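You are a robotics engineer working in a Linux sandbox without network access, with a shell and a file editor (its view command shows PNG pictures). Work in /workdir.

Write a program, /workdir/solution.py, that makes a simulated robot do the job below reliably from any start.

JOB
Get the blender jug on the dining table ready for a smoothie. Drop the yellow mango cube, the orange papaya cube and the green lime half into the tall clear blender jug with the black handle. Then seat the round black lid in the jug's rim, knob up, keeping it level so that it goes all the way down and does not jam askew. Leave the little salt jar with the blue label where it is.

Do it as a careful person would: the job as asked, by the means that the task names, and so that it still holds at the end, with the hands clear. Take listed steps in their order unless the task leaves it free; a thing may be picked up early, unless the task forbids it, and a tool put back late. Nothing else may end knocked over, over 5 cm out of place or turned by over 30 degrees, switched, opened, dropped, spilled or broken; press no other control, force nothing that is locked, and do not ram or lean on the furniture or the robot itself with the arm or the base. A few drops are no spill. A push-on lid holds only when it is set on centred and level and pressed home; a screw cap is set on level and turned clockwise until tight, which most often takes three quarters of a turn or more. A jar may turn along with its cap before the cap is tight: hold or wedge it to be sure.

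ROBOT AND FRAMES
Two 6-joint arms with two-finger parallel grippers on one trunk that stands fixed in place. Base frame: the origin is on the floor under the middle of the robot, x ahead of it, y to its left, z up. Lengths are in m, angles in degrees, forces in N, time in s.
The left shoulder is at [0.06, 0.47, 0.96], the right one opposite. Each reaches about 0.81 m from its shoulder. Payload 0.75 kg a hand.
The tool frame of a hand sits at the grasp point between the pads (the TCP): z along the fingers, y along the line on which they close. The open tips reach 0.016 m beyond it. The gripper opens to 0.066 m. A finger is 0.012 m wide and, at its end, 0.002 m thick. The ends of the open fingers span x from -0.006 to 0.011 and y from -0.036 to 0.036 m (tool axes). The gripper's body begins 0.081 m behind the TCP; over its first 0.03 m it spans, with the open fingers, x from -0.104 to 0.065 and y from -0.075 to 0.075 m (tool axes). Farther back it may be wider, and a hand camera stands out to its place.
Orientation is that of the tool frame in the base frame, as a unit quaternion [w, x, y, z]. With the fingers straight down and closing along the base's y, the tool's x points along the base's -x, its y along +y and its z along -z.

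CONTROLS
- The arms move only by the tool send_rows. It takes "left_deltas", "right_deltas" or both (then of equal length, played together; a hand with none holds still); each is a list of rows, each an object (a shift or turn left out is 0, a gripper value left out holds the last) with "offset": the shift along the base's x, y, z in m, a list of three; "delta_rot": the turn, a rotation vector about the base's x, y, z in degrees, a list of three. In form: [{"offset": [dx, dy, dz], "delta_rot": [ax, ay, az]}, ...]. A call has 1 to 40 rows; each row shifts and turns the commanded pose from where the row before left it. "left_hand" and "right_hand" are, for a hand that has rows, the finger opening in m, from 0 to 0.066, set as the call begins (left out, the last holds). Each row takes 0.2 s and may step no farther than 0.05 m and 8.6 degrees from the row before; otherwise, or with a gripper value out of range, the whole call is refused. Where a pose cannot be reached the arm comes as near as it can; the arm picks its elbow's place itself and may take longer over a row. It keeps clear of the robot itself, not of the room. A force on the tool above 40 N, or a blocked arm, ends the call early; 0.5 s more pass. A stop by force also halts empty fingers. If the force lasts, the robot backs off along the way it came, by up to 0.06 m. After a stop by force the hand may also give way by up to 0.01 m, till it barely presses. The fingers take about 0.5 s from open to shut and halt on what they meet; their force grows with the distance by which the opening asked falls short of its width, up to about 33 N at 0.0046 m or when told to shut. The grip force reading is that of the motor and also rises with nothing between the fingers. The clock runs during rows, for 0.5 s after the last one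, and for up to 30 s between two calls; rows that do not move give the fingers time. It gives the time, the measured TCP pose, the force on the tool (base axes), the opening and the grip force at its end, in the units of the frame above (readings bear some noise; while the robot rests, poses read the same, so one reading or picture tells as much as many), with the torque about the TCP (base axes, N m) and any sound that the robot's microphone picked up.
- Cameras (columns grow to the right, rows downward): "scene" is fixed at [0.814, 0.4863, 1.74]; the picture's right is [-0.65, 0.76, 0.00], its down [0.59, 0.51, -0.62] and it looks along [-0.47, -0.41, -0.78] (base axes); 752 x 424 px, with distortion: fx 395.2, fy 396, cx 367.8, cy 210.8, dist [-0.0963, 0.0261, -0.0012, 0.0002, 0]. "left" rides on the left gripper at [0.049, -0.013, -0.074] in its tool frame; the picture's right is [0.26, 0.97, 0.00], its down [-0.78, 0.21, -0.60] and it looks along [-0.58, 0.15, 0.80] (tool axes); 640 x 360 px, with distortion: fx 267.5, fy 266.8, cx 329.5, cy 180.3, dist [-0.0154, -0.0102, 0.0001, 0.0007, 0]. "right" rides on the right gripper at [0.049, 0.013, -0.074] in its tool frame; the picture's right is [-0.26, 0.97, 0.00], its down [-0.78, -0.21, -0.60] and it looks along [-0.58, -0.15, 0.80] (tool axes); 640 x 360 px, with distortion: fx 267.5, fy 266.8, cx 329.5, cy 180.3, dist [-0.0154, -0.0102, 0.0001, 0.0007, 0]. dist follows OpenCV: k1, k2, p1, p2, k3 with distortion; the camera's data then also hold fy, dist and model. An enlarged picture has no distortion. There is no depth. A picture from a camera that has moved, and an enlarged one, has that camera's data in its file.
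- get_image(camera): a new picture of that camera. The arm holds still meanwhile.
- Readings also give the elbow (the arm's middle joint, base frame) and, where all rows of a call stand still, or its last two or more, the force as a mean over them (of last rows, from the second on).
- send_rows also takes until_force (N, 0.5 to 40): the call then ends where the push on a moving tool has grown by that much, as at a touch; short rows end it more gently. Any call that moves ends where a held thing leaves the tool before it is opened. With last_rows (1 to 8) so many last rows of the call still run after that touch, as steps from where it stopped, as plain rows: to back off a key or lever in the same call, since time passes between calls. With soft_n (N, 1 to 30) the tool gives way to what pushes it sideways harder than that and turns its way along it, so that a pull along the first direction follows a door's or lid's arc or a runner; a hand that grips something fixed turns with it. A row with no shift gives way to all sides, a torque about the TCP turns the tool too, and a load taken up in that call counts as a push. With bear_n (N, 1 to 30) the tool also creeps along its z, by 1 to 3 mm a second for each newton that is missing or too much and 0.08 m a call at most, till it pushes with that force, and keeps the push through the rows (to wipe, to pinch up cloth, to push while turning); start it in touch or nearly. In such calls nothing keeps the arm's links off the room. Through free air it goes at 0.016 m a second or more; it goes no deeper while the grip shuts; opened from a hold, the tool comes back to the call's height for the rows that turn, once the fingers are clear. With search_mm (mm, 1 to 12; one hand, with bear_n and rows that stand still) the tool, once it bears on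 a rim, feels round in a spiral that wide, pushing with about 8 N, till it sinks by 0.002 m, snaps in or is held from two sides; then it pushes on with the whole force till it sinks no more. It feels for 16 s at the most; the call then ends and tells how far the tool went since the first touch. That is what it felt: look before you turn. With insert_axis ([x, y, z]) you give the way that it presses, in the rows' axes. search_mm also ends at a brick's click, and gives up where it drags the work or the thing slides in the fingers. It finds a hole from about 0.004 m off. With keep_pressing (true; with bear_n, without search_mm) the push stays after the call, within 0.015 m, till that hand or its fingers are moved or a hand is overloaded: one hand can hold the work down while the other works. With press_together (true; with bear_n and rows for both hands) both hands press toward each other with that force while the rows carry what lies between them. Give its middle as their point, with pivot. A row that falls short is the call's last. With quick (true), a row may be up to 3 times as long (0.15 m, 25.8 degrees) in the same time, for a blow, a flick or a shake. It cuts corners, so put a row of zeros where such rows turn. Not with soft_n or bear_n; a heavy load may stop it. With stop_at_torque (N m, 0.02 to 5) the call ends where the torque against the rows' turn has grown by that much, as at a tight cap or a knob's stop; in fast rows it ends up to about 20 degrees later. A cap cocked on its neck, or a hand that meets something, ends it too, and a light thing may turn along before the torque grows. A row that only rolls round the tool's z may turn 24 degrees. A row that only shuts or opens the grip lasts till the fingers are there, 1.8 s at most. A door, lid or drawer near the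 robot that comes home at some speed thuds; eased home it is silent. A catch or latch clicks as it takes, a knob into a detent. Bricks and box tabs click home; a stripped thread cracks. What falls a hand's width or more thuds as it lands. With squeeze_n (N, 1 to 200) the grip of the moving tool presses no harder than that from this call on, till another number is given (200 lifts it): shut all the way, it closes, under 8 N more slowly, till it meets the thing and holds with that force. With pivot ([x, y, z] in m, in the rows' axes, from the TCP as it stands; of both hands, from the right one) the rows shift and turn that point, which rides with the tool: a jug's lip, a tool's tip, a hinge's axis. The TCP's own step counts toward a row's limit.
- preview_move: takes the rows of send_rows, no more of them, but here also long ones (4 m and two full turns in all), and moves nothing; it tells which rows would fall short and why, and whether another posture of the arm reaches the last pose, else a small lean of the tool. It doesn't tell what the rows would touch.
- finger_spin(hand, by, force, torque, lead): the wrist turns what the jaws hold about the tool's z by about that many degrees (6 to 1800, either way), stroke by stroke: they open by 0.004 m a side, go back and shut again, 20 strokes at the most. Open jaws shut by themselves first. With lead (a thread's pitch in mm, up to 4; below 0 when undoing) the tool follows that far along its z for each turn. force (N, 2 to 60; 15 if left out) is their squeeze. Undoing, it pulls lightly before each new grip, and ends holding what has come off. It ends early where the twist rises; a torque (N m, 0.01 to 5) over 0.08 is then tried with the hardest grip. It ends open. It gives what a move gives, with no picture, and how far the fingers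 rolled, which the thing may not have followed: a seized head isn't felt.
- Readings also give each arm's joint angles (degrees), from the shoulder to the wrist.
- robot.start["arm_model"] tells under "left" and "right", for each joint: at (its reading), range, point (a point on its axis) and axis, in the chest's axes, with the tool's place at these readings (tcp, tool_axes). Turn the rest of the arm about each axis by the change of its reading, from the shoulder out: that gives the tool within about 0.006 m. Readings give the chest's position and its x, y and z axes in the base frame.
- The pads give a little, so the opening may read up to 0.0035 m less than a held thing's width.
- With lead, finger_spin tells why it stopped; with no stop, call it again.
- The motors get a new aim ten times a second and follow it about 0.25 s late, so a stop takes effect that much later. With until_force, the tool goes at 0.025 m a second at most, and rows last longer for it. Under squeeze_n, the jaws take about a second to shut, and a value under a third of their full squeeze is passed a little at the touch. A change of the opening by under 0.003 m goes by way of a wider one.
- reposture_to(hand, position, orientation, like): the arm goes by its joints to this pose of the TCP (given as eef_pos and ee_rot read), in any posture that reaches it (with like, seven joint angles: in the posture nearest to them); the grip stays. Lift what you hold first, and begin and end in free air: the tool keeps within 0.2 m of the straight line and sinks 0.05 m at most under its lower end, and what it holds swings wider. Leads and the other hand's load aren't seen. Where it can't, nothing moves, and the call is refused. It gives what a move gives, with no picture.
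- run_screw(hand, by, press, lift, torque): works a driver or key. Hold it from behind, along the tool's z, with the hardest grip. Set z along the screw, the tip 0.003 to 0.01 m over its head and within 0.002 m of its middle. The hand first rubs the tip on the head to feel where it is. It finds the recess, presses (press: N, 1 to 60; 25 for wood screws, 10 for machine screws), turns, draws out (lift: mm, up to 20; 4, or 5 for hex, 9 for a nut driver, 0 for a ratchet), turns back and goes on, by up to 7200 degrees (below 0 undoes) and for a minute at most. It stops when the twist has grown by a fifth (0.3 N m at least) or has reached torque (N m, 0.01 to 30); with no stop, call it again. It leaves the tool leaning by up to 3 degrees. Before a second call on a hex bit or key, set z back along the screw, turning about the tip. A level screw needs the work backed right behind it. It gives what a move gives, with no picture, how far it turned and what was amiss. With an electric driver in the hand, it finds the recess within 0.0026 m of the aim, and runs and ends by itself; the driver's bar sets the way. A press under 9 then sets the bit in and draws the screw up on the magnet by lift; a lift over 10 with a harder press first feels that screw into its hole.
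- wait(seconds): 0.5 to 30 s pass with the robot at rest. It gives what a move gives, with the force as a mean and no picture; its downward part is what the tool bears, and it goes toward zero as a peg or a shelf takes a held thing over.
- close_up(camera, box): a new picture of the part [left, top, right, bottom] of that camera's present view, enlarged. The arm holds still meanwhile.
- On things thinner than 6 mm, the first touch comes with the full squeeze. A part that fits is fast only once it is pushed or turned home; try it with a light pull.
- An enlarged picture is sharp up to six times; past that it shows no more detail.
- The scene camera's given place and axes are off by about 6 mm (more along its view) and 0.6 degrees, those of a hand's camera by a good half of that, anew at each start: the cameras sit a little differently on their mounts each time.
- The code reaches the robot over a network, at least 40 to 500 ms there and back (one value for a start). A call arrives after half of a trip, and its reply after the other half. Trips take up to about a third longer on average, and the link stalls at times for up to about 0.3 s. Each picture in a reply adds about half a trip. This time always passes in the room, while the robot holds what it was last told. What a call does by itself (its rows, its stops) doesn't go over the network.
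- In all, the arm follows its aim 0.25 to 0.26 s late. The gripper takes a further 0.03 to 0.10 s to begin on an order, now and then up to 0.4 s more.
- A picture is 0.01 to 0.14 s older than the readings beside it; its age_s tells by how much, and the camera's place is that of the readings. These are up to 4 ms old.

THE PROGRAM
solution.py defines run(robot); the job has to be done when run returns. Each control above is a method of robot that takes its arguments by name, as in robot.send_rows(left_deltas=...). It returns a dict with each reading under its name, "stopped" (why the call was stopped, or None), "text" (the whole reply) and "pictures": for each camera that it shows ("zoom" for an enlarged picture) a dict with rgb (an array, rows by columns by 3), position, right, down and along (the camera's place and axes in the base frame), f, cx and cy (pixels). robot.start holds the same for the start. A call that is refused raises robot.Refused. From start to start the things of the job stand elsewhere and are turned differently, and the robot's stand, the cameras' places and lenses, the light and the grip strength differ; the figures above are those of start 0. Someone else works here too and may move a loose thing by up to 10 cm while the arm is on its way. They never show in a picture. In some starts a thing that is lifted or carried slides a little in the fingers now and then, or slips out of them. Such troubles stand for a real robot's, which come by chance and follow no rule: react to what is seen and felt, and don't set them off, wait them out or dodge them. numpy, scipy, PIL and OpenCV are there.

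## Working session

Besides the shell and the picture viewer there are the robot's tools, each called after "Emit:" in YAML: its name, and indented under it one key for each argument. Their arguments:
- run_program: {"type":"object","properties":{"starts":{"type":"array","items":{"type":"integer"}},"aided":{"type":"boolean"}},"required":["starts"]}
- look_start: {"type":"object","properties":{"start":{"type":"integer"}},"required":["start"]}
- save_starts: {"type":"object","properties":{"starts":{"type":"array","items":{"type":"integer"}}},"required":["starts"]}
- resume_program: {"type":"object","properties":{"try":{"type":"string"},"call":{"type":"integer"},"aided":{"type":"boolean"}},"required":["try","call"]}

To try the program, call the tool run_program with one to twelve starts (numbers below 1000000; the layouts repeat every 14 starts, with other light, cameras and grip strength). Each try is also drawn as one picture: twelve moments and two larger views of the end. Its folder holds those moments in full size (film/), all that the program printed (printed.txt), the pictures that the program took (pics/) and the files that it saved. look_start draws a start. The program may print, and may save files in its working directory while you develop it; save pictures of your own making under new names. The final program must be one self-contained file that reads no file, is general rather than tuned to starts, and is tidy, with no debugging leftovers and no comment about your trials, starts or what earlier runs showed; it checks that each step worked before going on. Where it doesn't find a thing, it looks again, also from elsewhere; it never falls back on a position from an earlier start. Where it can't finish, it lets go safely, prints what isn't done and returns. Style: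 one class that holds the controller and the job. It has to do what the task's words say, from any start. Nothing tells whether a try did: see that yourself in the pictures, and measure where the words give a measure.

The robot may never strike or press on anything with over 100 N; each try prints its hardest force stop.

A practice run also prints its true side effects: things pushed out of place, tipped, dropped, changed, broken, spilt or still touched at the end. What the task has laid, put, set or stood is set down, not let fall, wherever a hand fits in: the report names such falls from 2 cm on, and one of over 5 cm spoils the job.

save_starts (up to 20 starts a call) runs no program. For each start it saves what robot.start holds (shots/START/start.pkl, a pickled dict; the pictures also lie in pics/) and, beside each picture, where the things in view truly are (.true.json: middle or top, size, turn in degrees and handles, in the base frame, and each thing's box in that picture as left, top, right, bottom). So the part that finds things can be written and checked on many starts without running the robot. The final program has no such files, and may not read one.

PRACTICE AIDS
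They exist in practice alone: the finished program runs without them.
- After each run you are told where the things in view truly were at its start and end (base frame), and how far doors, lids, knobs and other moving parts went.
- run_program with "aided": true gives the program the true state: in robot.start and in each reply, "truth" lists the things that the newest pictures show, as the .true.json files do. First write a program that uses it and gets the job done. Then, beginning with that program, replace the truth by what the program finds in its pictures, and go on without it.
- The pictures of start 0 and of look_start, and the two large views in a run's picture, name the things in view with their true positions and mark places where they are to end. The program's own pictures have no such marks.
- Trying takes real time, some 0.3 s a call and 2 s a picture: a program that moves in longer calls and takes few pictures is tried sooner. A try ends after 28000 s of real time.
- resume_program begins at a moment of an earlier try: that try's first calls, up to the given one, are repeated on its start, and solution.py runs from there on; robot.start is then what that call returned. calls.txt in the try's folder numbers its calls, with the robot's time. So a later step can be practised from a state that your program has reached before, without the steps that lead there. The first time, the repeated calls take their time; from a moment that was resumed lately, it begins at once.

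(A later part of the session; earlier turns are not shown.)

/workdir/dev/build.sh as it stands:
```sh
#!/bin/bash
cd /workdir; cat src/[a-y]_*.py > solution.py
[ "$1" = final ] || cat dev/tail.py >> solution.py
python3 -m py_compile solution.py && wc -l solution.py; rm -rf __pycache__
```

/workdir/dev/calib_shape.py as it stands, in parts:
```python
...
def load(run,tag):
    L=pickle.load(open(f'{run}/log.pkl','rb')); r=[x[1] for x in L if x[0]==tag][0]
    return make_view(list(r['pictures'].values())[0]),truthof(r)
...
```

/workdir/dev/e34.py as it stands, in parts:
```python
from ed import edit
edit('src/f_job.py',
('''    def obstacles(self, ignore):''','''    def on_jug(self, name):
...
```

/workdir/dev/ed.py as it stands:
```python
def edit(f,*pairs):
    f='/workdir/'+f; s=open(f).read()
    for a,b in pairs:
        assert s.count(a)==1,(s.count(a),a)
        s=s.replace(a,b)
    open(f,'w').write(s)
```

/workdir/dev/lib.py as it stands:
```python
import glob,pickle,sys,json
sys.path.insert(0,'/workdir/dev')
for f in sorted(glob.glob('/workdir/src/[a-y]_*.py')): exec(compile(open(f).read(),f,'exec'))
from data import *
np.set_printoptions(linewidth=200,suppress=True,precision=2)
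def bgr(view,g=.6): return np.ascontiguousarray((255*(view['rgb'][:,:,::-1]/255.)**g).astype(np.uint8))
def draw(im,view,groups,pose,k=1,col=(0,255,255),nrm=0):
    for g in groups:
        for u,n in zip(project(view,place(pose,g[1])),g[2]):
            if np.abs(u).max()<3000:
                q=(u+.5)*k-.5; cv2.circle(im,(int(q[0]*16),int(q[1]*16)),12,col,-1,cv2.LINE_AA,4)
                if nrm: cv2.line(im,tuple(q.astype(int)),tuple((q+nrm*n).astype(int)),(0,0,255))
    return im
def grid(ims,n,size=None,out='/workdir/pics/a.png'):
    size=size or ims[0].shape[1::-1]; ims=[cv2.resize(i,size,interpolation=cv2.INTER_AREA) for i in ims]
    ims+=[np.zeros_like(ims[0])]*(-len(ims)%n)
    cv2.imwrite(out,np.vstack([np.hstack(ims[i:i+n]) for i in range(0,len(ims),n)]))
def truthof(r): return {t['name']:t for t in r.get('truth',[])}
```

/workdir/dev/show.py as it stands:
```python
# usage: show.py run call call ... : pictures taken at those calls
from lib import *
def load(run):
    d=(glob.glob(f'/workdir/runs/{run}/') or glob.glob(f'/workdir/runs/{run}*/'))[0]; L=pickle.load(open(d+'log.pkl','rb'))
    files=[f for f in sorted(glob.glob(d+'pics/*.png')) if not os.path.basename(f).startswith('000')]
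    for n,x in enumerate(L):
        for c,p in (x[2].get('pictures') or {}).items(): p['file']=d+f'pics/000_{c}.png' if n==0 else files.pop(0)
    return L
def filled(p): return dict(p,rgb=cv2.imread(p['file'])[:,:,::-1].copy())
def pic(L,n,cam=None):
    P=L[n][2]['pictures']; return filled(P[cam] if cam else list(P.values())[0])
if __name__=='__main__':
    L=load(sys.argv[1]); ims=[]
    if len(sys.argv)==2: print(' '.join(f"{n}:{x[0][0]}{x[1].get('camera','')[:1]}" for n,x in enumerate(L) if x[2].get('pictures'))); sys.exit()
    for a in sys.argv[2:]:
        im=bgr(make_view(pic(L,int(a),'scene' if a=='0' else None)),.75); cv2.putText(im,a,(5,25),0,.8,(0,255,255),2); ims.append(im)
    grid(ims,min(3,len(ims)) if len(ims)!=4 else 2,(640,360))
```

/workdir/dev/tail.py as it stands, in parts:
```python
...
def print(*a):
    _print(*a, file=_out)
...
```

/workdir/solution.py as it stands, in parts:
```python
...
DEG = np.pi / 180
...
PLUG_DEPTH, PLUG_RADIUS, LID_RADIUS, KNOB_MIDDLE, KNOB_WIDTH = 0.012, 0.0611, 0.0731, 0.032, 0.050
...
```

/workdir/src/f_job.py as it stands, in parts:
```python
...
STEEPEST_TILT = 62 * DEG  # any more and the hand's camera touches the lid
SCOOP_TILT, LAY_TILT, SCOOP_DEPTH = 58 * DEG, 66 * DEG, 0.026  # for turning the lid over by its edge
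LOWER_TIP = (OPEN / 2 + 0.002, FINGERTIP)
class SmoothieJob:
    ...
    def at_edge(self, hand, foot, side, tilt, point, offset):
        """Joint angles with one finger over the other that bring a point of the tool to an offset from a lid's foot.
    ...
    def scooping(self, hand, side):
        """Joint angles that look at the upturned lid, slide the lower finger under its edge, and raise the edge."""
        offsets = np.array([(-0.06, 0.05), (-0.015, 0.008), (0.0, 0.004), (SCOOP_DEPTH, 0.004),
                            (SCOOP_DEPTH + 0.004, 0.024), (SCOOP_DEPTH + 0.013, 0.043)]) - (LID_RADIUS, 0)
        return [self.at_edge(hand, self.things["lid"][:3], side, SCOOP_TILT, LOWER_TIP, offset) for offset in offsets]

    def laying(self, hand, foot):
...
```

View /workdir/pics/a.png

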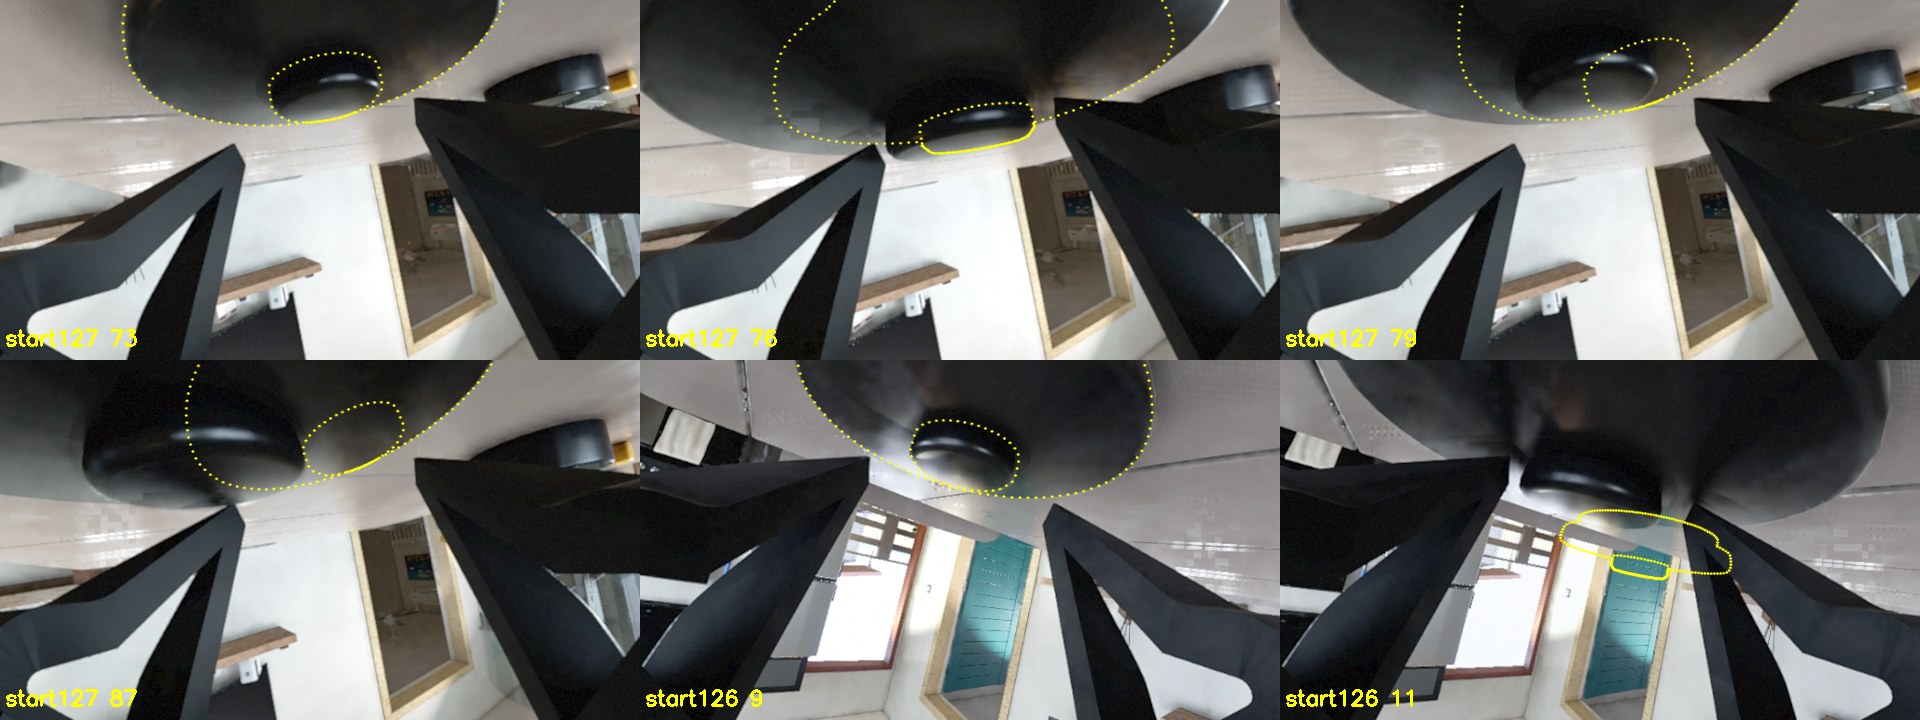

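```bash
cd /workdir/dev; python3 show.py 030_start1 53 56 62 134 137 143 150 154 157
```

```text
(no output)
```

View /workdir/pics/a.png

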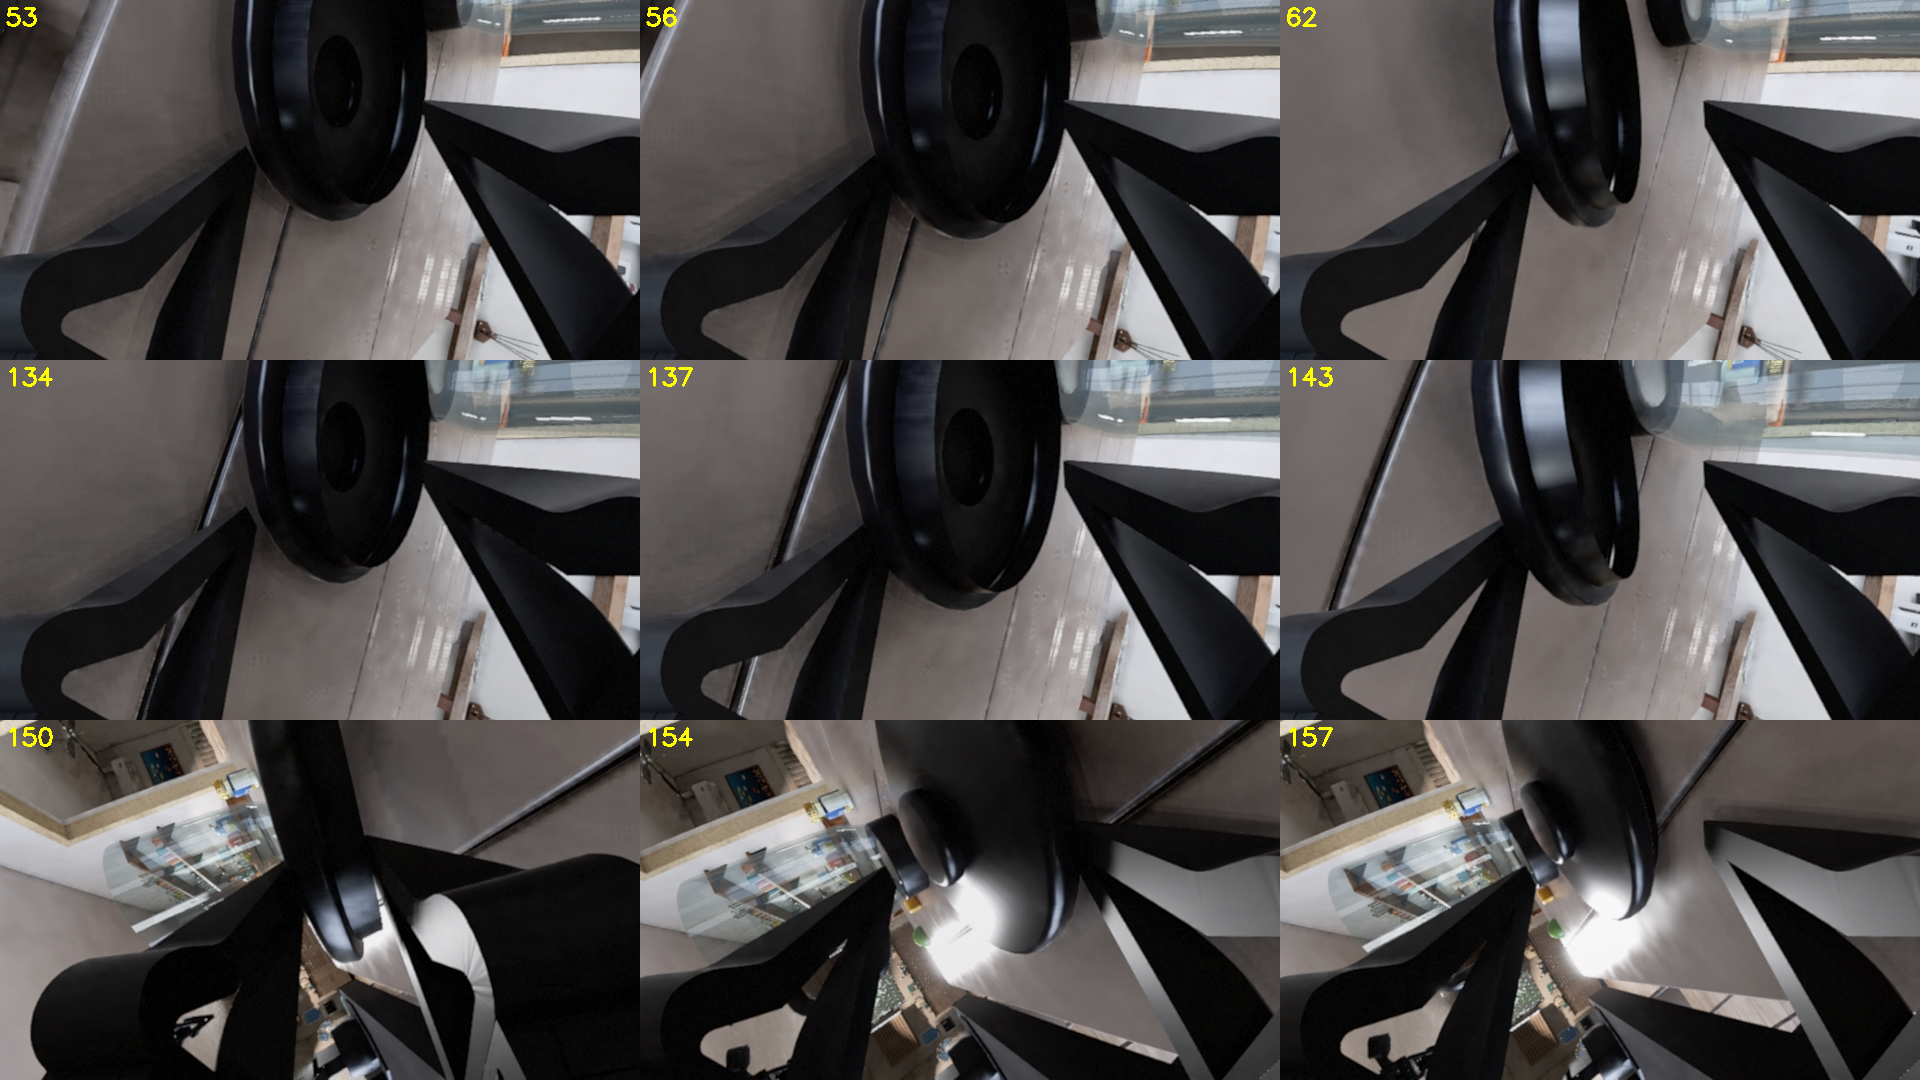

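```bash
cd /workdir/dev; python3 - <<'EOF'
from ed import edit
edit('src/f_job.py',
('''SCOOP_TILT, LAY_TILT, SCOOP_DEPTH = 58 * DEG, 66 * DEG, 0.026''','''SCOOP_TILT, LAY_TILT, SCOOP_DEPTH = 62 * DEG, 66 * DEG, 0.024'''),
('''        offsets = np.array([(-0.06, 0.05), (-0.015, 0.008), (0.0, 0.004), (SCOOP_DEPTH, 0.004),
                            (SCOOP_DEPTH + 0.004, 0.024), (SCOOP_DEPTH + 0.013, 0.043)]) - (LID_RADIUS, 0)
        return [self.at_edge(hand, self.things["lid"][:3], side, SCOOP_TILT, LOWER_TIP, offset) for offset in offsets]
''','''        steps = ((-0.06, 0.05), (-0.015, 0.008), (-0.003, -0.003), (0.03, -0.003), (0.038, 0.018), (0.048, 0.036))
        return [self.at_edge(hand, self.things["lid"][:3], side, SCOOP_TILT, LOWER_TIP, (ahead - LID_RADIUS, up))
                for ahead, up in steps]
'''))
EOF
./build.sh; echo "FAULTS='EP'" >> ../solution.py; cat faults.py >> ../solution.py
```

```text
1578 solution.py
```

Emit:
run_program:
  starts: [1,2,5,8,9,10]
  aided: true

```text
start 1: the program ran to its end; ended at 354 s after 112 calls; force stops 0; side effects: blender lid is still touched; picture: runs/031_start1/film.png
truly, at the start (base frame, m): mango chunk middle [0.431, 0.205, 0.831], turned 87.0 degrees; blender jug middle [0.434, 0.058, 0.923], turned -176.0 degrees; papaya chunk middle [0.509, 0.204, 0.831], turned -169.0 degrees; lime half middle [0.389, 0.386, 0.833], turned -8.0 degrees; blender lid middle [0.428, -0.214, 0.839], turned -120.0 degrees
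truly, at the end (base frame, m): mango chunk middle [0.431, 0.205, 0.831], turned 87.0 degrees; blender jug middle [0.434, 0.058, 0.923], turned -177.0 degrees; papaya chunk middle [0.509, 0.204, 0.831], turned -169.0 degrees; lime half middle [0.389, 0.386, 0.833], turned -8.0 degrees; blender lid middle [0.243, -0.104, 0.84], turned 140.0 degrees
[ 17 t 34.4] look_closely r lid NOT SEEN 0.59 77
!! INJECTED slip
!! short 0.097 lid now [0.243, -0.104, 0.84] 22
[ 54 t114.8] measure_lid None TRUE (-216.3 -163.3 -192.5) tilt 22 | l None 0.90/221 0.46/61 | s None 0.46/61 0.67/84
[ 60 t132.3] look_closely l lid NOT SEEN 0.45 57
[ 60 t132.3] take lid FAILED
[ 66 t158.1] look_closely l lid NOT SEEN 0.53 64
[ 66 t158.1] take lid FAILED
[ 71 t181.6] look_closely r lid NOT SEEN 0.48 104
[ 71 t181.6] take lid FAILED
[ 75 t206.8] regain_posture !! l calls 1 joints (-64.5 -11.4 126.7 -0.8 16.1 0.8) cmd (-64.7 -13.1 126.0 -0.1 16.0 0.2) None
[ 79 t212.6] look_closely l lid NOT SEEN 0.47 82
[ 79 t212.6] take lid FAILED
[ 85 t237.2] look_closely l lid NOT SEEN 0.50 60
[ 85 t237.2] take lid FAILED
[ 91 t264.5] look_closely l lid NOT SEEN 0.52 67
[ 91 t264.5] take lid FAILED
[107 t328.4] take lid FAILED
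[110 t341.2] scoop_lid !! l side 1 held None width 0.0659 joints (-71.4 11.5 133.8 -1.0 -27.4 91.1)
Not done: the lid is not seated.
pictures 51 calls 112 time 354.2

start 2: the program ran to its end; ended at 143 s after 80 calls; force stops 0; side effects: none; picture: runs/031_start2/film.png
truly, at the start (base frame, m): mango chunk middle [0.402, 0.282, 0.831], turned 124.0 degrees; blender jug middle [0.469, 0.075, 0.923], turned 159.0 degrees; papaya chunk middle [0.498, 0.241, 0.831], turned -53.0 degrees; lime half middle [0.376, 0.42, 0.833], turned 57.0 degrees; blender lid middle [0.43, -0.185, 0.839], turned 106.0 degrees
truly, at the end (base frame, m): mango chunk middle [0.402, 0.282, 0.831], turned 124.0 degrees; blender jug middle [0.469, 0.075, 0.923], turned 159.0 degrees; papaya chunk middle [0.498, 0.241, 0.831], turned -53.0 degrees; lime half middle [0.376, 0.42, 0.833], turned 57.0 degrees; blender lid middle [0.491, 0.067, 1.032], turned 93.0 degrees
!! INJECTED slip
!! short 0.093 lid now [0.317, -0.187, 0.839] 0
[ 34 t 59.5] measure_lid None TRUE (-175.6 -252.9 -193.5) tilt 0 | l None 0.90/221 0.45/59 | s None 0.45/59 0.50/63
The lid is seated.
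pictures 35 calls 80 time 142.9

start 5: the program ran to its end; ended at 82 s after 42 calls; force stops 0; side effects: none; picture: runs/031_start5/film.png
truly, at the start (base frame, m): mango chunk middle [0.423, 0.385, 0.831], turned 76.0 degrees; blender jug middle [0.48, 0.12, 0.923], turned -157.0 degrees; papaya chunk middle [0.477, 0.292, 0.831], turned -82.0 degrees; lime half middle [0.319, 0.434, 0.833], turned -112.0 degrees; blender lid middle [0.366, -0.21, 0.839], turned 15.0 degrees
truly, at the end (base frame, m): mango chunk middle [0.423, 0.385, 0.831], turned 76.0 degrees; blender jug middle [0.48, 0.12, 0.923], turned -157.0 degrees; papaya chunk middle [0.477, 0.292, 0.831], turned -82.0 degrees; lime half middle [0.319, 0.434, 0.833], turned -112.0 degrees; blender lid middle [0.323, 0.274, 0.839], turned 52.0 degrees
!! INJECTED slip
!! short 0.112 lid now [0.323, 0.274, 0.839] 180
[ 36 t 67.7] measure_lid None TRUE (-180.3 144.1 -193.5) tilt 180 | r None 0.92/226 0.50/89 | s None 0.50/89 0.47/59
[ 41 t 78.5] take lid FAILED
Not done: the lid is not seated.
pictures 20 calls 42 time 82.4

start 8: the program ran to its end; ended at 402 s after 207 calls; force stops 3, the hardest at 44 N; side effects: none; picture: runs/031_start8/film.png
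truly, at the start (base frame, m): mango chunk middle [0.336, 0.22, 0.831], turned 102.0 degrees; blender jug middle [0.483, 0.059, 0.923], turned 1.0 degrees; papaya chunk middle [0.539, 0.313, 0.831], turned 140.0 degrees; lime half middle [0.318, 0.39, 0.833], turned -172.0 degrees; blender lid middle [0.452, -0.208, 0.839], turned -102.0 degrees
truly, at the end (base frame, m): mango chunk middle [0.336, 0.22, 0.831], turned 102.0 degrees; blender jug middle [0.421, -0.009, 0.923], turned 9.0 degrees; papaya chunk middle [0.539, 0.313, 0.831], turned 140.0 degrees; lime half middle [0.318, 0.39, 0.833], turned -172.0 degrees; blender lid middle [0.396, -0.013, 1.032], turned 129.0 degrees
!! INJECTED slip
!! short 0.111 lid now [0.301, -0.131, 0.839] 180
[ 33 t 59.1] measure_lid None TRUE (-156.7 -189.6 -193.5) tilt 180 | l None 0.91/222 0.33/55 | s None 0.33/55 0.65/81
[ 39 t 75.8] take lid FAILED
[ 42 t 89.3] regain_posture !! r calls 1 joints (41.3 -29.4 148.1 -4.5 15.0 74.3) cmd (40.9 -30.6 147.2 -3.3 15.1 72.8) None
[ 53 t107.9] regain_posture !! r calls 1 joints (53.0 3.2 162.1 -1.9 -46.7 90.9) cmd (53.0 1.5 161.9 -1.5 -46.7 90.8) None
[ 56 t112.3] regain_posture !! r calls 1 joints (52.9 3.1 162.3 -2.0 -46.3 90.9) cmd (53.0 1.6 162.0 -1.3 -46.3 90.5) None
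   !! call 61 STOPPED stopped in row 10 (right hand): the force on the tool passed its limit at 40 N (the readings are from after 
[ 64 t124.9] scoop_lid !! r side 1 held None width 0.063 joints (52.3 -2.3 162.1 -2.3 -43.0 91.3)
[ 70 t140.2] take lid FAILED
[ 80 t165.8] regain_posture !! r calls 1 joints (53.0 2.4 162.9 -1.5 -45.6 90.7) cmd (52.8 1.0 162.5 -1.3 -45.8 90.4) None
[ 83 t170.3] regain_posture !! r calls 1 joints (53.2 4.2 162.8 -0.6 -45.9 90.8) cmd (53.1 2.7 162.4 -0.7 -46.1 90.4) None
[ 85 t172.1] regain_posture !! r calls 1 joints (52.8 4.0 162.8 -1.5 -45.7 90.7) cmd (52.9 2.6 162.3 -1.0 -45.7 90.3) None
[ 85 t172.1] move r ok=False calls 8 at (250.6 -213.0 859.4) err (-2.2 -3.9 0.7)
[ 85 t172.1] scoop_lid !! r side 1 held None width 0.063 joints (52.8 4.0 162.8 -1.5 -45.7 90.7)
[ 92 t188.8] take lid FAILED
[101 t213.6] regain_posture !! r calls 1 joints (52.9 1.8 162.9 -1.3 -46.0 90.5) cmd (53.1 0.3 162.5 -1.0 -46.3 90.2) None
   !! call 106 STOPPED stopped in row 6 (right hand): the force on the tool passed its limit at 40 N (the readings are from after 
[109 t225.6] scoop_lid !! r side 1 held None width 0.0607 joints (53.0 -6.8 165.2 -0.9 -42.9 90.7)
[115 t241.0] take lid FAILED
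[139 t285.3] scoop_lid !! r side 1 held lid width 0.0241 joints (53.1 -6.3 146.5 -2.5 -21.5 92.3)
[141 t290.1] regain_posture !! r calls 1 joints (53.9 -32.0 138.4 -2.0 11.6 25.7) cmd (53.7 -33.4 137.3 -0.3 11.8 24.1) None
[156 t317.2] put_down -> True
   !! call 159 STOPPED stopped in row 31 (left hand): the force on the tool passed its limit at 44 N (the readings are from after 
[159 t331.9] move l ok=False calls 1 at (306.2 -100.9 1036.0) err (-8.8 -15.1 106.7)
[159 t331.9] take lid FAILED
The lid is seated.
pictures 81 calls 207 time 401.9

start 9: the program ran to its end; ended at 223 s after 118 calls; force stops 0; side effects: none; picture: runs/031_start9/film.png
truly, at the start (base frame, m): mango chunk middle [0.355, 0.192, 0.831], turned -60.0 degrees; blender jug middle [0.438, 0.029, 0.923], turned 101.0 degrees; papaya chunk middle [0.597, 0.153, 0.831], turned -128.0 degrees; lime half middle [0.4, 0.362, 0.833], turned 145.0 degrees; blender lid middle [0.452, -0.251, 0.839], turned 136.0 degrees
truly, at the end (base frame, m): mango chunk middle [0.355, 0.192, 0.831], turned -60.0 degrees; blender jug middle [0.438, 0.029, 0.923], turned 101.0 degrees; papaya chunk middle [0.597, 0.153, 0.831], turned -128.0 degrees; lime half middle [0.4, 0.362, 0.833], turned 145.0 degrees; blender lid middle [0.443, 0.005, 1.032], turned 2.0 degrees
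!! INJECTED slip
!! short 0.105 lid now [0.303, -0.134, 0.839] 180
[ 32 t 53.1] measure_lid None TRUE (-139.8 -138.2 -193.5) tilt 180 | l None 0.94/230 0.33/54 | s None 0.33/54 0.53/66
[ 37 t 70.5] take lid FAILED
[ 40 t 84.3] regain_posture !! r calls 1 joints (40.1 -25.7 147.6 -2.7 14.0 71.9) cmd (39.9 -26.9 146.7 -1.3 14.2 70.2) None
[ 61 t119.2] scoop_lid !! r side 1 held lid width 0.0247 joints (55.5 -8.6 145.8 -1.1 -18.4 90.8)
[ 73 t145.6] put_down -> True
The lid is seated.
pictures 55 calls 118 time 223.1

start 10: the program ran to its end; ended at 228 s after 126 calls; force stops 0; side effects: none; picture: runs/031_start10/film.png
truly, at the start (base frame, m): mango chunk middle [0.403, 0.243, 0.831], turned -27.0 degrees; blender jug middle [0.566, 0.046, 0.923], turned -5.0 degrees; papaya chunk middle [0.49, 0.255, 0.831], turned -48.0 degrees; lime half middle [0.318, 0.364, 0.833], turned -7.0 degrees; blender lid middle [0.359, -0.081, 0.839], turned 101.0 degrees
truly, at the end (base frame, m): mango chunk middle [0.403, 0.243, 0.831], turned -27.0 degrees; blender jug middle [0.566, 0.046, 0.923], turned -5.0 degrees; papaya chunk middle [0.49, 0.255, 0.831], turned -48.0 degrees; lime half middle [0.318, 0.364, 0.833], turned -7.0 degrees; blender lid middle [0.539, 0.047, 1.032], turned 5.0 degrees
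!! INJECTED slip
!! short 0.089 lid now [0.396, -0.063, 0.839] 180
[ 38 t 59.8] measure_lid None TRUE (-144.8 -111.2 -193.5) tilt 180 | l None 0.85/208 0.67/88 | s None 0.67/88 0.50/62
[ 44 t 75.3] take lid FAILED
[ 46 t 81.3] regain_posture !! l calls 1 joints (-58.1 7.5 110.7 0.6 13.8 40.8) cmd (-58.1 5.4 109.7 0.5 14.1 41.1) None
[ 68 t113.7] scoop_lid !! l side 1 held lid width 0.0244 joints (-57.0 25.0 99.1 -1.9 -5.8 91.5)
[ 80 t138.5] put_down -> True
[ 82 t142.0] regain_posture !! l calls 1 joints (-45.4 -10.3 127.5 -0.0 14.2 -70.9) cmd (-45.6 -12.1 126.7 -0.3 14.4 -70.4) None
The lid is seated.
pictures 58 calls 126 time 227.5
```

```bash
cd /workdir; sed -n '/INJECTED/,$p' runs/031_start8/trace.txt | cut -c1-250 | head -70; python3 - <<'EOF'
import pickle
L=pickle.load(open('/workdir/runs/031_start8/log.pkl','rb'))
for n in (53,61,159): print(n, L[n][2]['text'][:600].replace('\n',' | '),'\n')
last=None
for n,x in enumerate(L):
    for t in x[2].get('truth') or []:
        if 'jug' in t['name'] and t['centre']!=last: last=t['centre']; print(n,x[2].get('time'),last,t['yaw'])
EOF
```

```text
!! INJECTED slip
!! short 0.111 lid now [0.301, -0.131, 0.839] 180
[ 30 t 54.8] release r at (386.8 -37.3 1195.9) tilt 53 jug est (1.4 -3.9 0.0) shift (-1.3 -6.1 1.7)
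[ 33 t 59.1] measure_lid None TRUE (-156.7 -189.6 -193.5) tilt 180 | l None 0.91/222 0.33/55 | s None 0.33/55 0.65/81
[ 39 t 75.8] look_closely l lid tilt 31 in tool (-32.0 -1.7 113.5) vs true (-1.7 -6.1 8.3) lean/yaw (-0.9 -0.1 -0.0) share 0.90
[ 39 t 75.8] take lid FAILED
[ 42 t 89.3] regain_posture !! r calls 1 joints (41.3 -29.4 148.1 -4.5 15.0 74.3) cmd (40.9 -30.6 147.2 -3.3 15.1 72.8) None
[ 45 t 95.5] move r ok=True calls 5 at (226.0 -244.2 917.8) err (0.6 0.9 1.6)
[ 53 t107.9] regain_posture !! r calls 1 joints (53.0 3.2 162.1 -1.9 -46.7 90.9) cmd (53.0 1.5 161.9 -1.5 -46.7 90.8) None
[ 56 t112.3] regain_posture !! r calls 1 joints (52.9 3.1 162.3 -2.0 -46.3 90.9) cmd (53.0 1.6 162.0 -1.3 -46.3 90.5) None
[ 57 t115.8] move r ok=True calls 8 at (255.8 -206.4 858.1) err (1.0 -0.3 -0.2)
   step call 60 ok True tcp (262.4 -198.2 853.7) err (0.6 -1.8 6.4) f [-8.2, -11.5, 17.0] lid [0.301, -0.131, 0.839] tilt 180 in tool (8.8 21.9 75.3) j (53.0 11.7 160.4 -0.7 -55.0 90.1)
   !! call 61 STOPPED stopped in row 10 (right hand): the force on the tool passed its limit at 40 N (the readings are from after the stop); the commanded pose is now the m
   step call 63 ok False tcp (277.3 -175.1 853.6) err (-3.8 -5.5 6.3) f [3.6, 4.1, -3.0] lid [0.301, -0.131, 0.839] tilt 180 in tool (6.5 9.0 51.0) j (52.9 13.8 155.1 -1.6 -52.5 90.9)
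[ 64 t124.9] scoop_lid !! r side 1 held None width 0.063 joints (52.3 -2.3 162.1 -2.3 -43.0 91.3)
[ 70 t140.2] look_closely l lid tilt 31 in tool (-28.9 2.8 113.1) vs true (-1.4 -6.0 8.3) lean/yaw (-0.9 -0.0 0.0) share 0.90
[ 70 t140.2] take lid FAILED
[ 80 t165.8] regain_posture !! r calls 1 joints (53.0 2.4 162.9 -1.5 -45.6 90.7) cmd (52.8 1.0 162.5 -1.3 -45.8 90.4) None
[ 83 t170.3] regain_posture !! r calls 1 joints (53.2 4.2 162.8 -0.6 -45.9 90.8) cmd (53.1 2.7 162.4 -0.7 -46.1 90.4) None
[ 85 t172.1] regain_posture !! r calls 1 joints (52.8 4.0 162.8 -1.5 -45.7 90.7) cmd (52.9 2.6 162.3 -1.0 -45.7 90.3) None
[ 85 t172.1] move r ok=False calls 8 at (250.6 -213.0 859.4) err (-2.2 -3.9 0.7)
[ 85 t172.1] scoop_lid !! r side 1 held None width 0.063 joints (52.8 4.0 162.8 -1.5 -45.7 90.7)
[ 92 t188.8] look_closely l lid tilt 31 in tool (-26.3 6.9 113.9) vs true (-1.5 -6.1 8.5) lean/yaw (-0.9 -0.0 0.0) share 0.90
[ 92 t188.8] take lid FAILED
[101 t213.6] regain_posture !! r calls 1 joints (52.9 1.8 162.9 -1.3 -46.0 90.5) cmd (53.1 0.3 162.5 -1.0 -46.3 90.2) None
[102 t216.7] move r ok=True calls 5 at (253.3 -209.4 858.4) err (0.3 -0.5 -0.3)
   step call 105 ok True tcp (263.3 -196.9 852.2) err (3.3 2.3 4.5) f [-6.7, -12.4, 18.5] lid [0.299, -0.134, 0.839] tilt 180 in tool (8.6 20.3 70.1) j (53.1 12.8 160.1 -0.6 -56.4 90.0)
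   !! call 106 STOPPED stopped in row 6 (right hand): the force on the tool passed its limit at 40 N (the readings are from after the stop); the commanded pose is now the me
   step call 108 ok False tcp (267.5 -188.9 853.1) err (-11.9 -16.4 5.4) f [-1.1, 0.4, -6.2] lid [0.299, -0.134, 0.839] tilt 180 in tool (7.1 15.5 62.6) j (53.4 12.9 158.4 -0.3 -54.8 90.2)
[109 t225.6] scoop_lid !! r side 1 held None width 0.0607 joints (53.0 -6.8 165.2 -0.9 -42.9 90.7)
[115 t241.0] look_closely l lid tilt 31 in tool (-29.2 3.4 113.0) vs true (-2.2 -6.4 8.3) lean/yaw (-0.9 -0.1 0.0) share 0.91
[115 t241.0] take lid FAILED
   step call 128 ok True tcp (254.3 -205.9 857.9) err (-6.0 -7.4 10.4) f [-3.0, -7.1, 10.5] lid [0.3, -0.133, 0.839] tilt 180 in tool (5.9 23.7 84.6) j (53.3 8.4 162.3 -0.6 -52.6 89.9)
   step call 131 ok True tcp (279.9 -170.6 851.7) err (0.2 1.1 4.2) f [-7.5, -8.4, 9.9] lid [0.3, -0.132, 0.839] tilt 180 in tool (5.9 8.3 44.2) j (52.7 14.2 153.9 -2.4 -51.1 90.9)
   step call 134 ok True tcp (284.7 -165.0 864.1) err (0.3 0.3 -4.4) f [-1.6, -2.7, -15.1] lid [0.304, -0.128, 0.843] tilt 172 in tool (6.5 0.9 46.3) j (53.7 10.3 152.2 0.1 -44.3 90.1)
   step call 137 ok True tcp (290.9 -156.0 886.9) err (0.6 1.2 0.4) f [-2.8, -0.9, -16.0] lid [0.308, -0.123, 0.851] tilt 159 in tool (5.5 -13.8 49.5) j (53.3 5.0 149.6 -1.6 -35.9 90.6)
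[139 t285.3] scoop_lid !! r side 1 held lid width 0.0241 joints (53.1 -6.3 146.5 -2.5 -21.5 92.3)
[141 t290.1] regain_posture !! r calls 1 joints (53.9 -32.0 138.4 -2.0 11.6 25.7) cmd (53.7 -33.4 137.3 -0.3 11.8 24.1) None
[145 t302.5] move r ok=True calls 6 at (352.1 -173.3 931.2) err (-0.9 -0.6 -1.1)
   step call 148 ok True tcp (354.0 -171.7 887.7) err (1.0 1.0 5.4) f [3.0, 2.6, 7.9] lid [0.387, -0.132, 0.881] tilt 20 in tool (-5.1 -14.0 49.9) j (45.9 11.4 145.6 1.5 -43.9 -89.8)
[149 t309.5] release r at (352.9 -172.2 884.9) tilt 66 jug est (2.0 -7.0 0.0) shift (-1.0 -9.3 1.7)
   step call 152 ok True tcp (350.3 -175.8 866.4) err (-0.3 -0.7 -0.0) f [-6.5, -7.7, 3.9] lid [0.379, -0.14, 0.85] tilt 10 in tool (-5.0 -7.0 48.0) j (45.7 13.0 145.3 1.0 -40.2 -90.6)
   step call 155 ok True tcp (326.1 -200.2 863.4) err (0.2 -0.3 -3.0) f [7.0, 8.5, -11.9] lid [0.357, -0.162, 0.848] tilt 8 in tool (-5.0 -9.7 50.3) j (45.6 10.3 152.1 0.6 -44.0 -90.3)
[156 t317.2] put_down -> True
   !! call 159 STOPPED stopped in row 31 (left hand): the force on the tool passed its limit at 44 N (the readings are from after the stop); the commanded pose is now the me
[159 t331.9] move l ok=False calls 1 at (306.2 -100.9 1036.0) err (-8.8 -15.1 106.7)
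[159 t331.9] take lid FAILED
[165 t343.8] look_closely r lid tilt 26 in tool (-19.2 5.1 121.2) vs true (-2.3 -7.1 -6.7) lean/yaw (-0.7 1.4 -0.0) share 0.86
[167 t346.5] look_closely r lid tilt 27 in tool (-2.4 0.1 39.3) vs true (-0.1 -6.0 -4.4) lean/yaw (-0.5 1.7 0.0) share 0.82
[171 t351.2] look_closely r lid tilt 27 in tool (-1.0 0.2 -1.2) vs true (-0.4 -5.3 -2.9) lean/yaw (-0.9 1.5 0.0) share 0.83
[173 t355.2] grip lid -> True width 0.0494
[180 t364.9] post_watcher left (2.8 -6.4 9.9) (-0.8 -0.7) scene (0.3 -5.3 -3.3) (0.1 -1.0) 0.91/224 0.92/225
[185 t374.6] measure_lid (0.7 -3.7 48.9)(-1.0 0.9) TRUE (-0.0 -3.0 50.5) tilt 1 | l (-3.9 1.7 51.3)(-0.3 0.7) 0.81/92 0.85/172 | s (3.8 -2.7 50.4)(0.0 -0.2) 0.93/76 0.87/123
[191 t380.8] measure_lid (-0.6 1.6 18.8)(0.6 -0.6) TRUE (-2.0 2.0 20.5) tilt 1 | l (-3.0 3.7 20.3)(1.0 -0.9) 0.93/99 0.84/148 | s (2.1 2.5 20.8)(1.2 -1.1) 0.94/76 0.84/87
[194 t382.5] measure_lid (-0.1 -0.3 19.9)(0.2 -0.3) TRUE (-1.0 -0.0 21.5) tilt 1 | l (-2.5 1.7 21.4)(0.7 -0.7) 0.93/99 0.84/149 | s (2.5 0.6 21.3)(0.8 -0.8) 0.94/76 0.85/88
[197 t385.9] measure_lid (0.3 0.1 -1.7)(0.1 -0.0) TRUE (-0.0 1.0 0.5) tilt 1 | l (-0.4 -0.3 -1.3)(0.2 -0.4) 0.89/93 0.83/115 | s (3.3 1.4 0.4)(1.2 -0.9) 0.94/76 0.81/75
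[200 t387.6] measure_lid (0.5 0.3 -1.2)(0.5 -0.4) TRUE (-0.0 1.0 0.5) tilt 1 | l (-0.2 -0.3 -0.8)(0.6 -0.8) 0.90/94 0.84/117 | s (3.4 1.5 0.9)(1.6 -1.2) 0.94/76 0.84/78
[201 t389.1] press_lid_home -> True
[202 t391.1] release r at (394.9 -20.7 1054.2) tilt 28 jug est (0.0 -3.7 -1.9) shift (-3.6 -8.5 1.7)
[206 t397.2] measure_lid (-0.6 -0.3 -1.7)(-0.3 0.6) TRUE (-0.0 -0.0 -0.5) tilt 0 | l (-0.6 -1.3 -1.9)(-0.4 -0.5) 0.92/123 0.85/118 | s (2.9 0.1 3.4)(0.1 1.7) 0.96/120 0.82/76
The lid is seated.
pictures 81 calls 207 time 401.9
53 time: 107.9 | left_eef_pos: [0.2964, 0.4738, 1.1692] | left_ee_rot: [0.016, -0.01, 1.0, 0.002] | left_ft_force: [5.0, -0.8, 3.4] | left_torque: [-0.04, 0.04, 0.03] | left_gripper_width: 0.0661 | left_finger_force: 0.1 | left_joint angles: [-0.8, -20.7, 0.0, 89.8, -0.2, 109.0, 0.2] | left_elbow: [0.0099, 0.4697, 1.2615] | right_eef_pos: [0.2541, -0.2053, 0.8707] | right_ee_rot: [0.155, 0.265, 0.818, 0.487] | right_ft_force: [0.2, 2.9, -16.4] | right_torque: [0.32, -0.15, -0.08] | right_gripper_width: 0.0659 | right_finger_force: 0.1 | right_joint angles: [52.9, 3.2, 0.0, 162.0, -1.9, -46.7, 90.8] | right_elbow: [0.1068, -0.40 

61 time: 121.4 | left_eef_pos: [0.2957, 0.4739, 1.1695] | left_ee_rot: [0.017, -0.01, 1.0, 0.002] | left_ft_force: [-1.4, -0.3, -2.5] | left_torque: [-0.04, -0.25, 0.01] | left_gripper_width: 0.0661 | left_finger_force: 0.1 | left_joint angles: [-0.8, -20.9, 0.0, 89.9, -0.2, 109.0, 0.2] | left_elbow: [0.0064, 0.4691, 1.2629] | right_eef_pos: [0.2773, -0.1751, 0.8536] | right_ee_rot: [0.159, 0.264, 0.808, 0.502] | right_ft_force: [3.6, 4.1, -3.0] | right_torque: [-0.34, 0.35, 0.01] | right_gripper_width: 0.0652 | right_finger_force: 0.0 | right_joint angles: [52.9, 13.8, 0.0, 155.0, -1.6, -52.3, 90.8] | right_elbow: [0.1388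, -0. 

159 time: 331.9 | left_eef_pos: [0.3062, -0.1009, 1.036] | left_ee_rot: [0.378, 0.52, 0.73, -0.234] | left_ft_force: [-2.7, 5.3, -1.8] | left_torque: [-0.22, -0.24, -0.05] | left_gripper_width: 0.0661 | left_finger_force: 0.1 | left_joint angles: [66.5, 22.2, 0.0, 79.0, 1.1, 26.1, -5.1] | left_elbow: [0.1247, 0.316, 1.2156] | right_eef_pos: [0.3007, -0.4707, 1.1625] | right_ee_rot: [0.005, 0.002, 1.0, -0.002] | right_ft_force: [-0.6, 0.1, -1.3] | right_torque: [-0.01, -0.2, 0.02] | right_gripper_width: 0.0659 | right_finger_force: 0.1 | right_joint angles: [0.0, -19.6, 0.0, 90.1, -0.2, 108.8, 0.0] | right_elbow: [0.0147, -0.4717 

0 0.0 [0.483, 0.059, 0.923] 1.0
159 331.9 [0.421, -0.006, 0.924] 8.0
160 338.4 [0.421, -0.009, 0.923] 9.0
```

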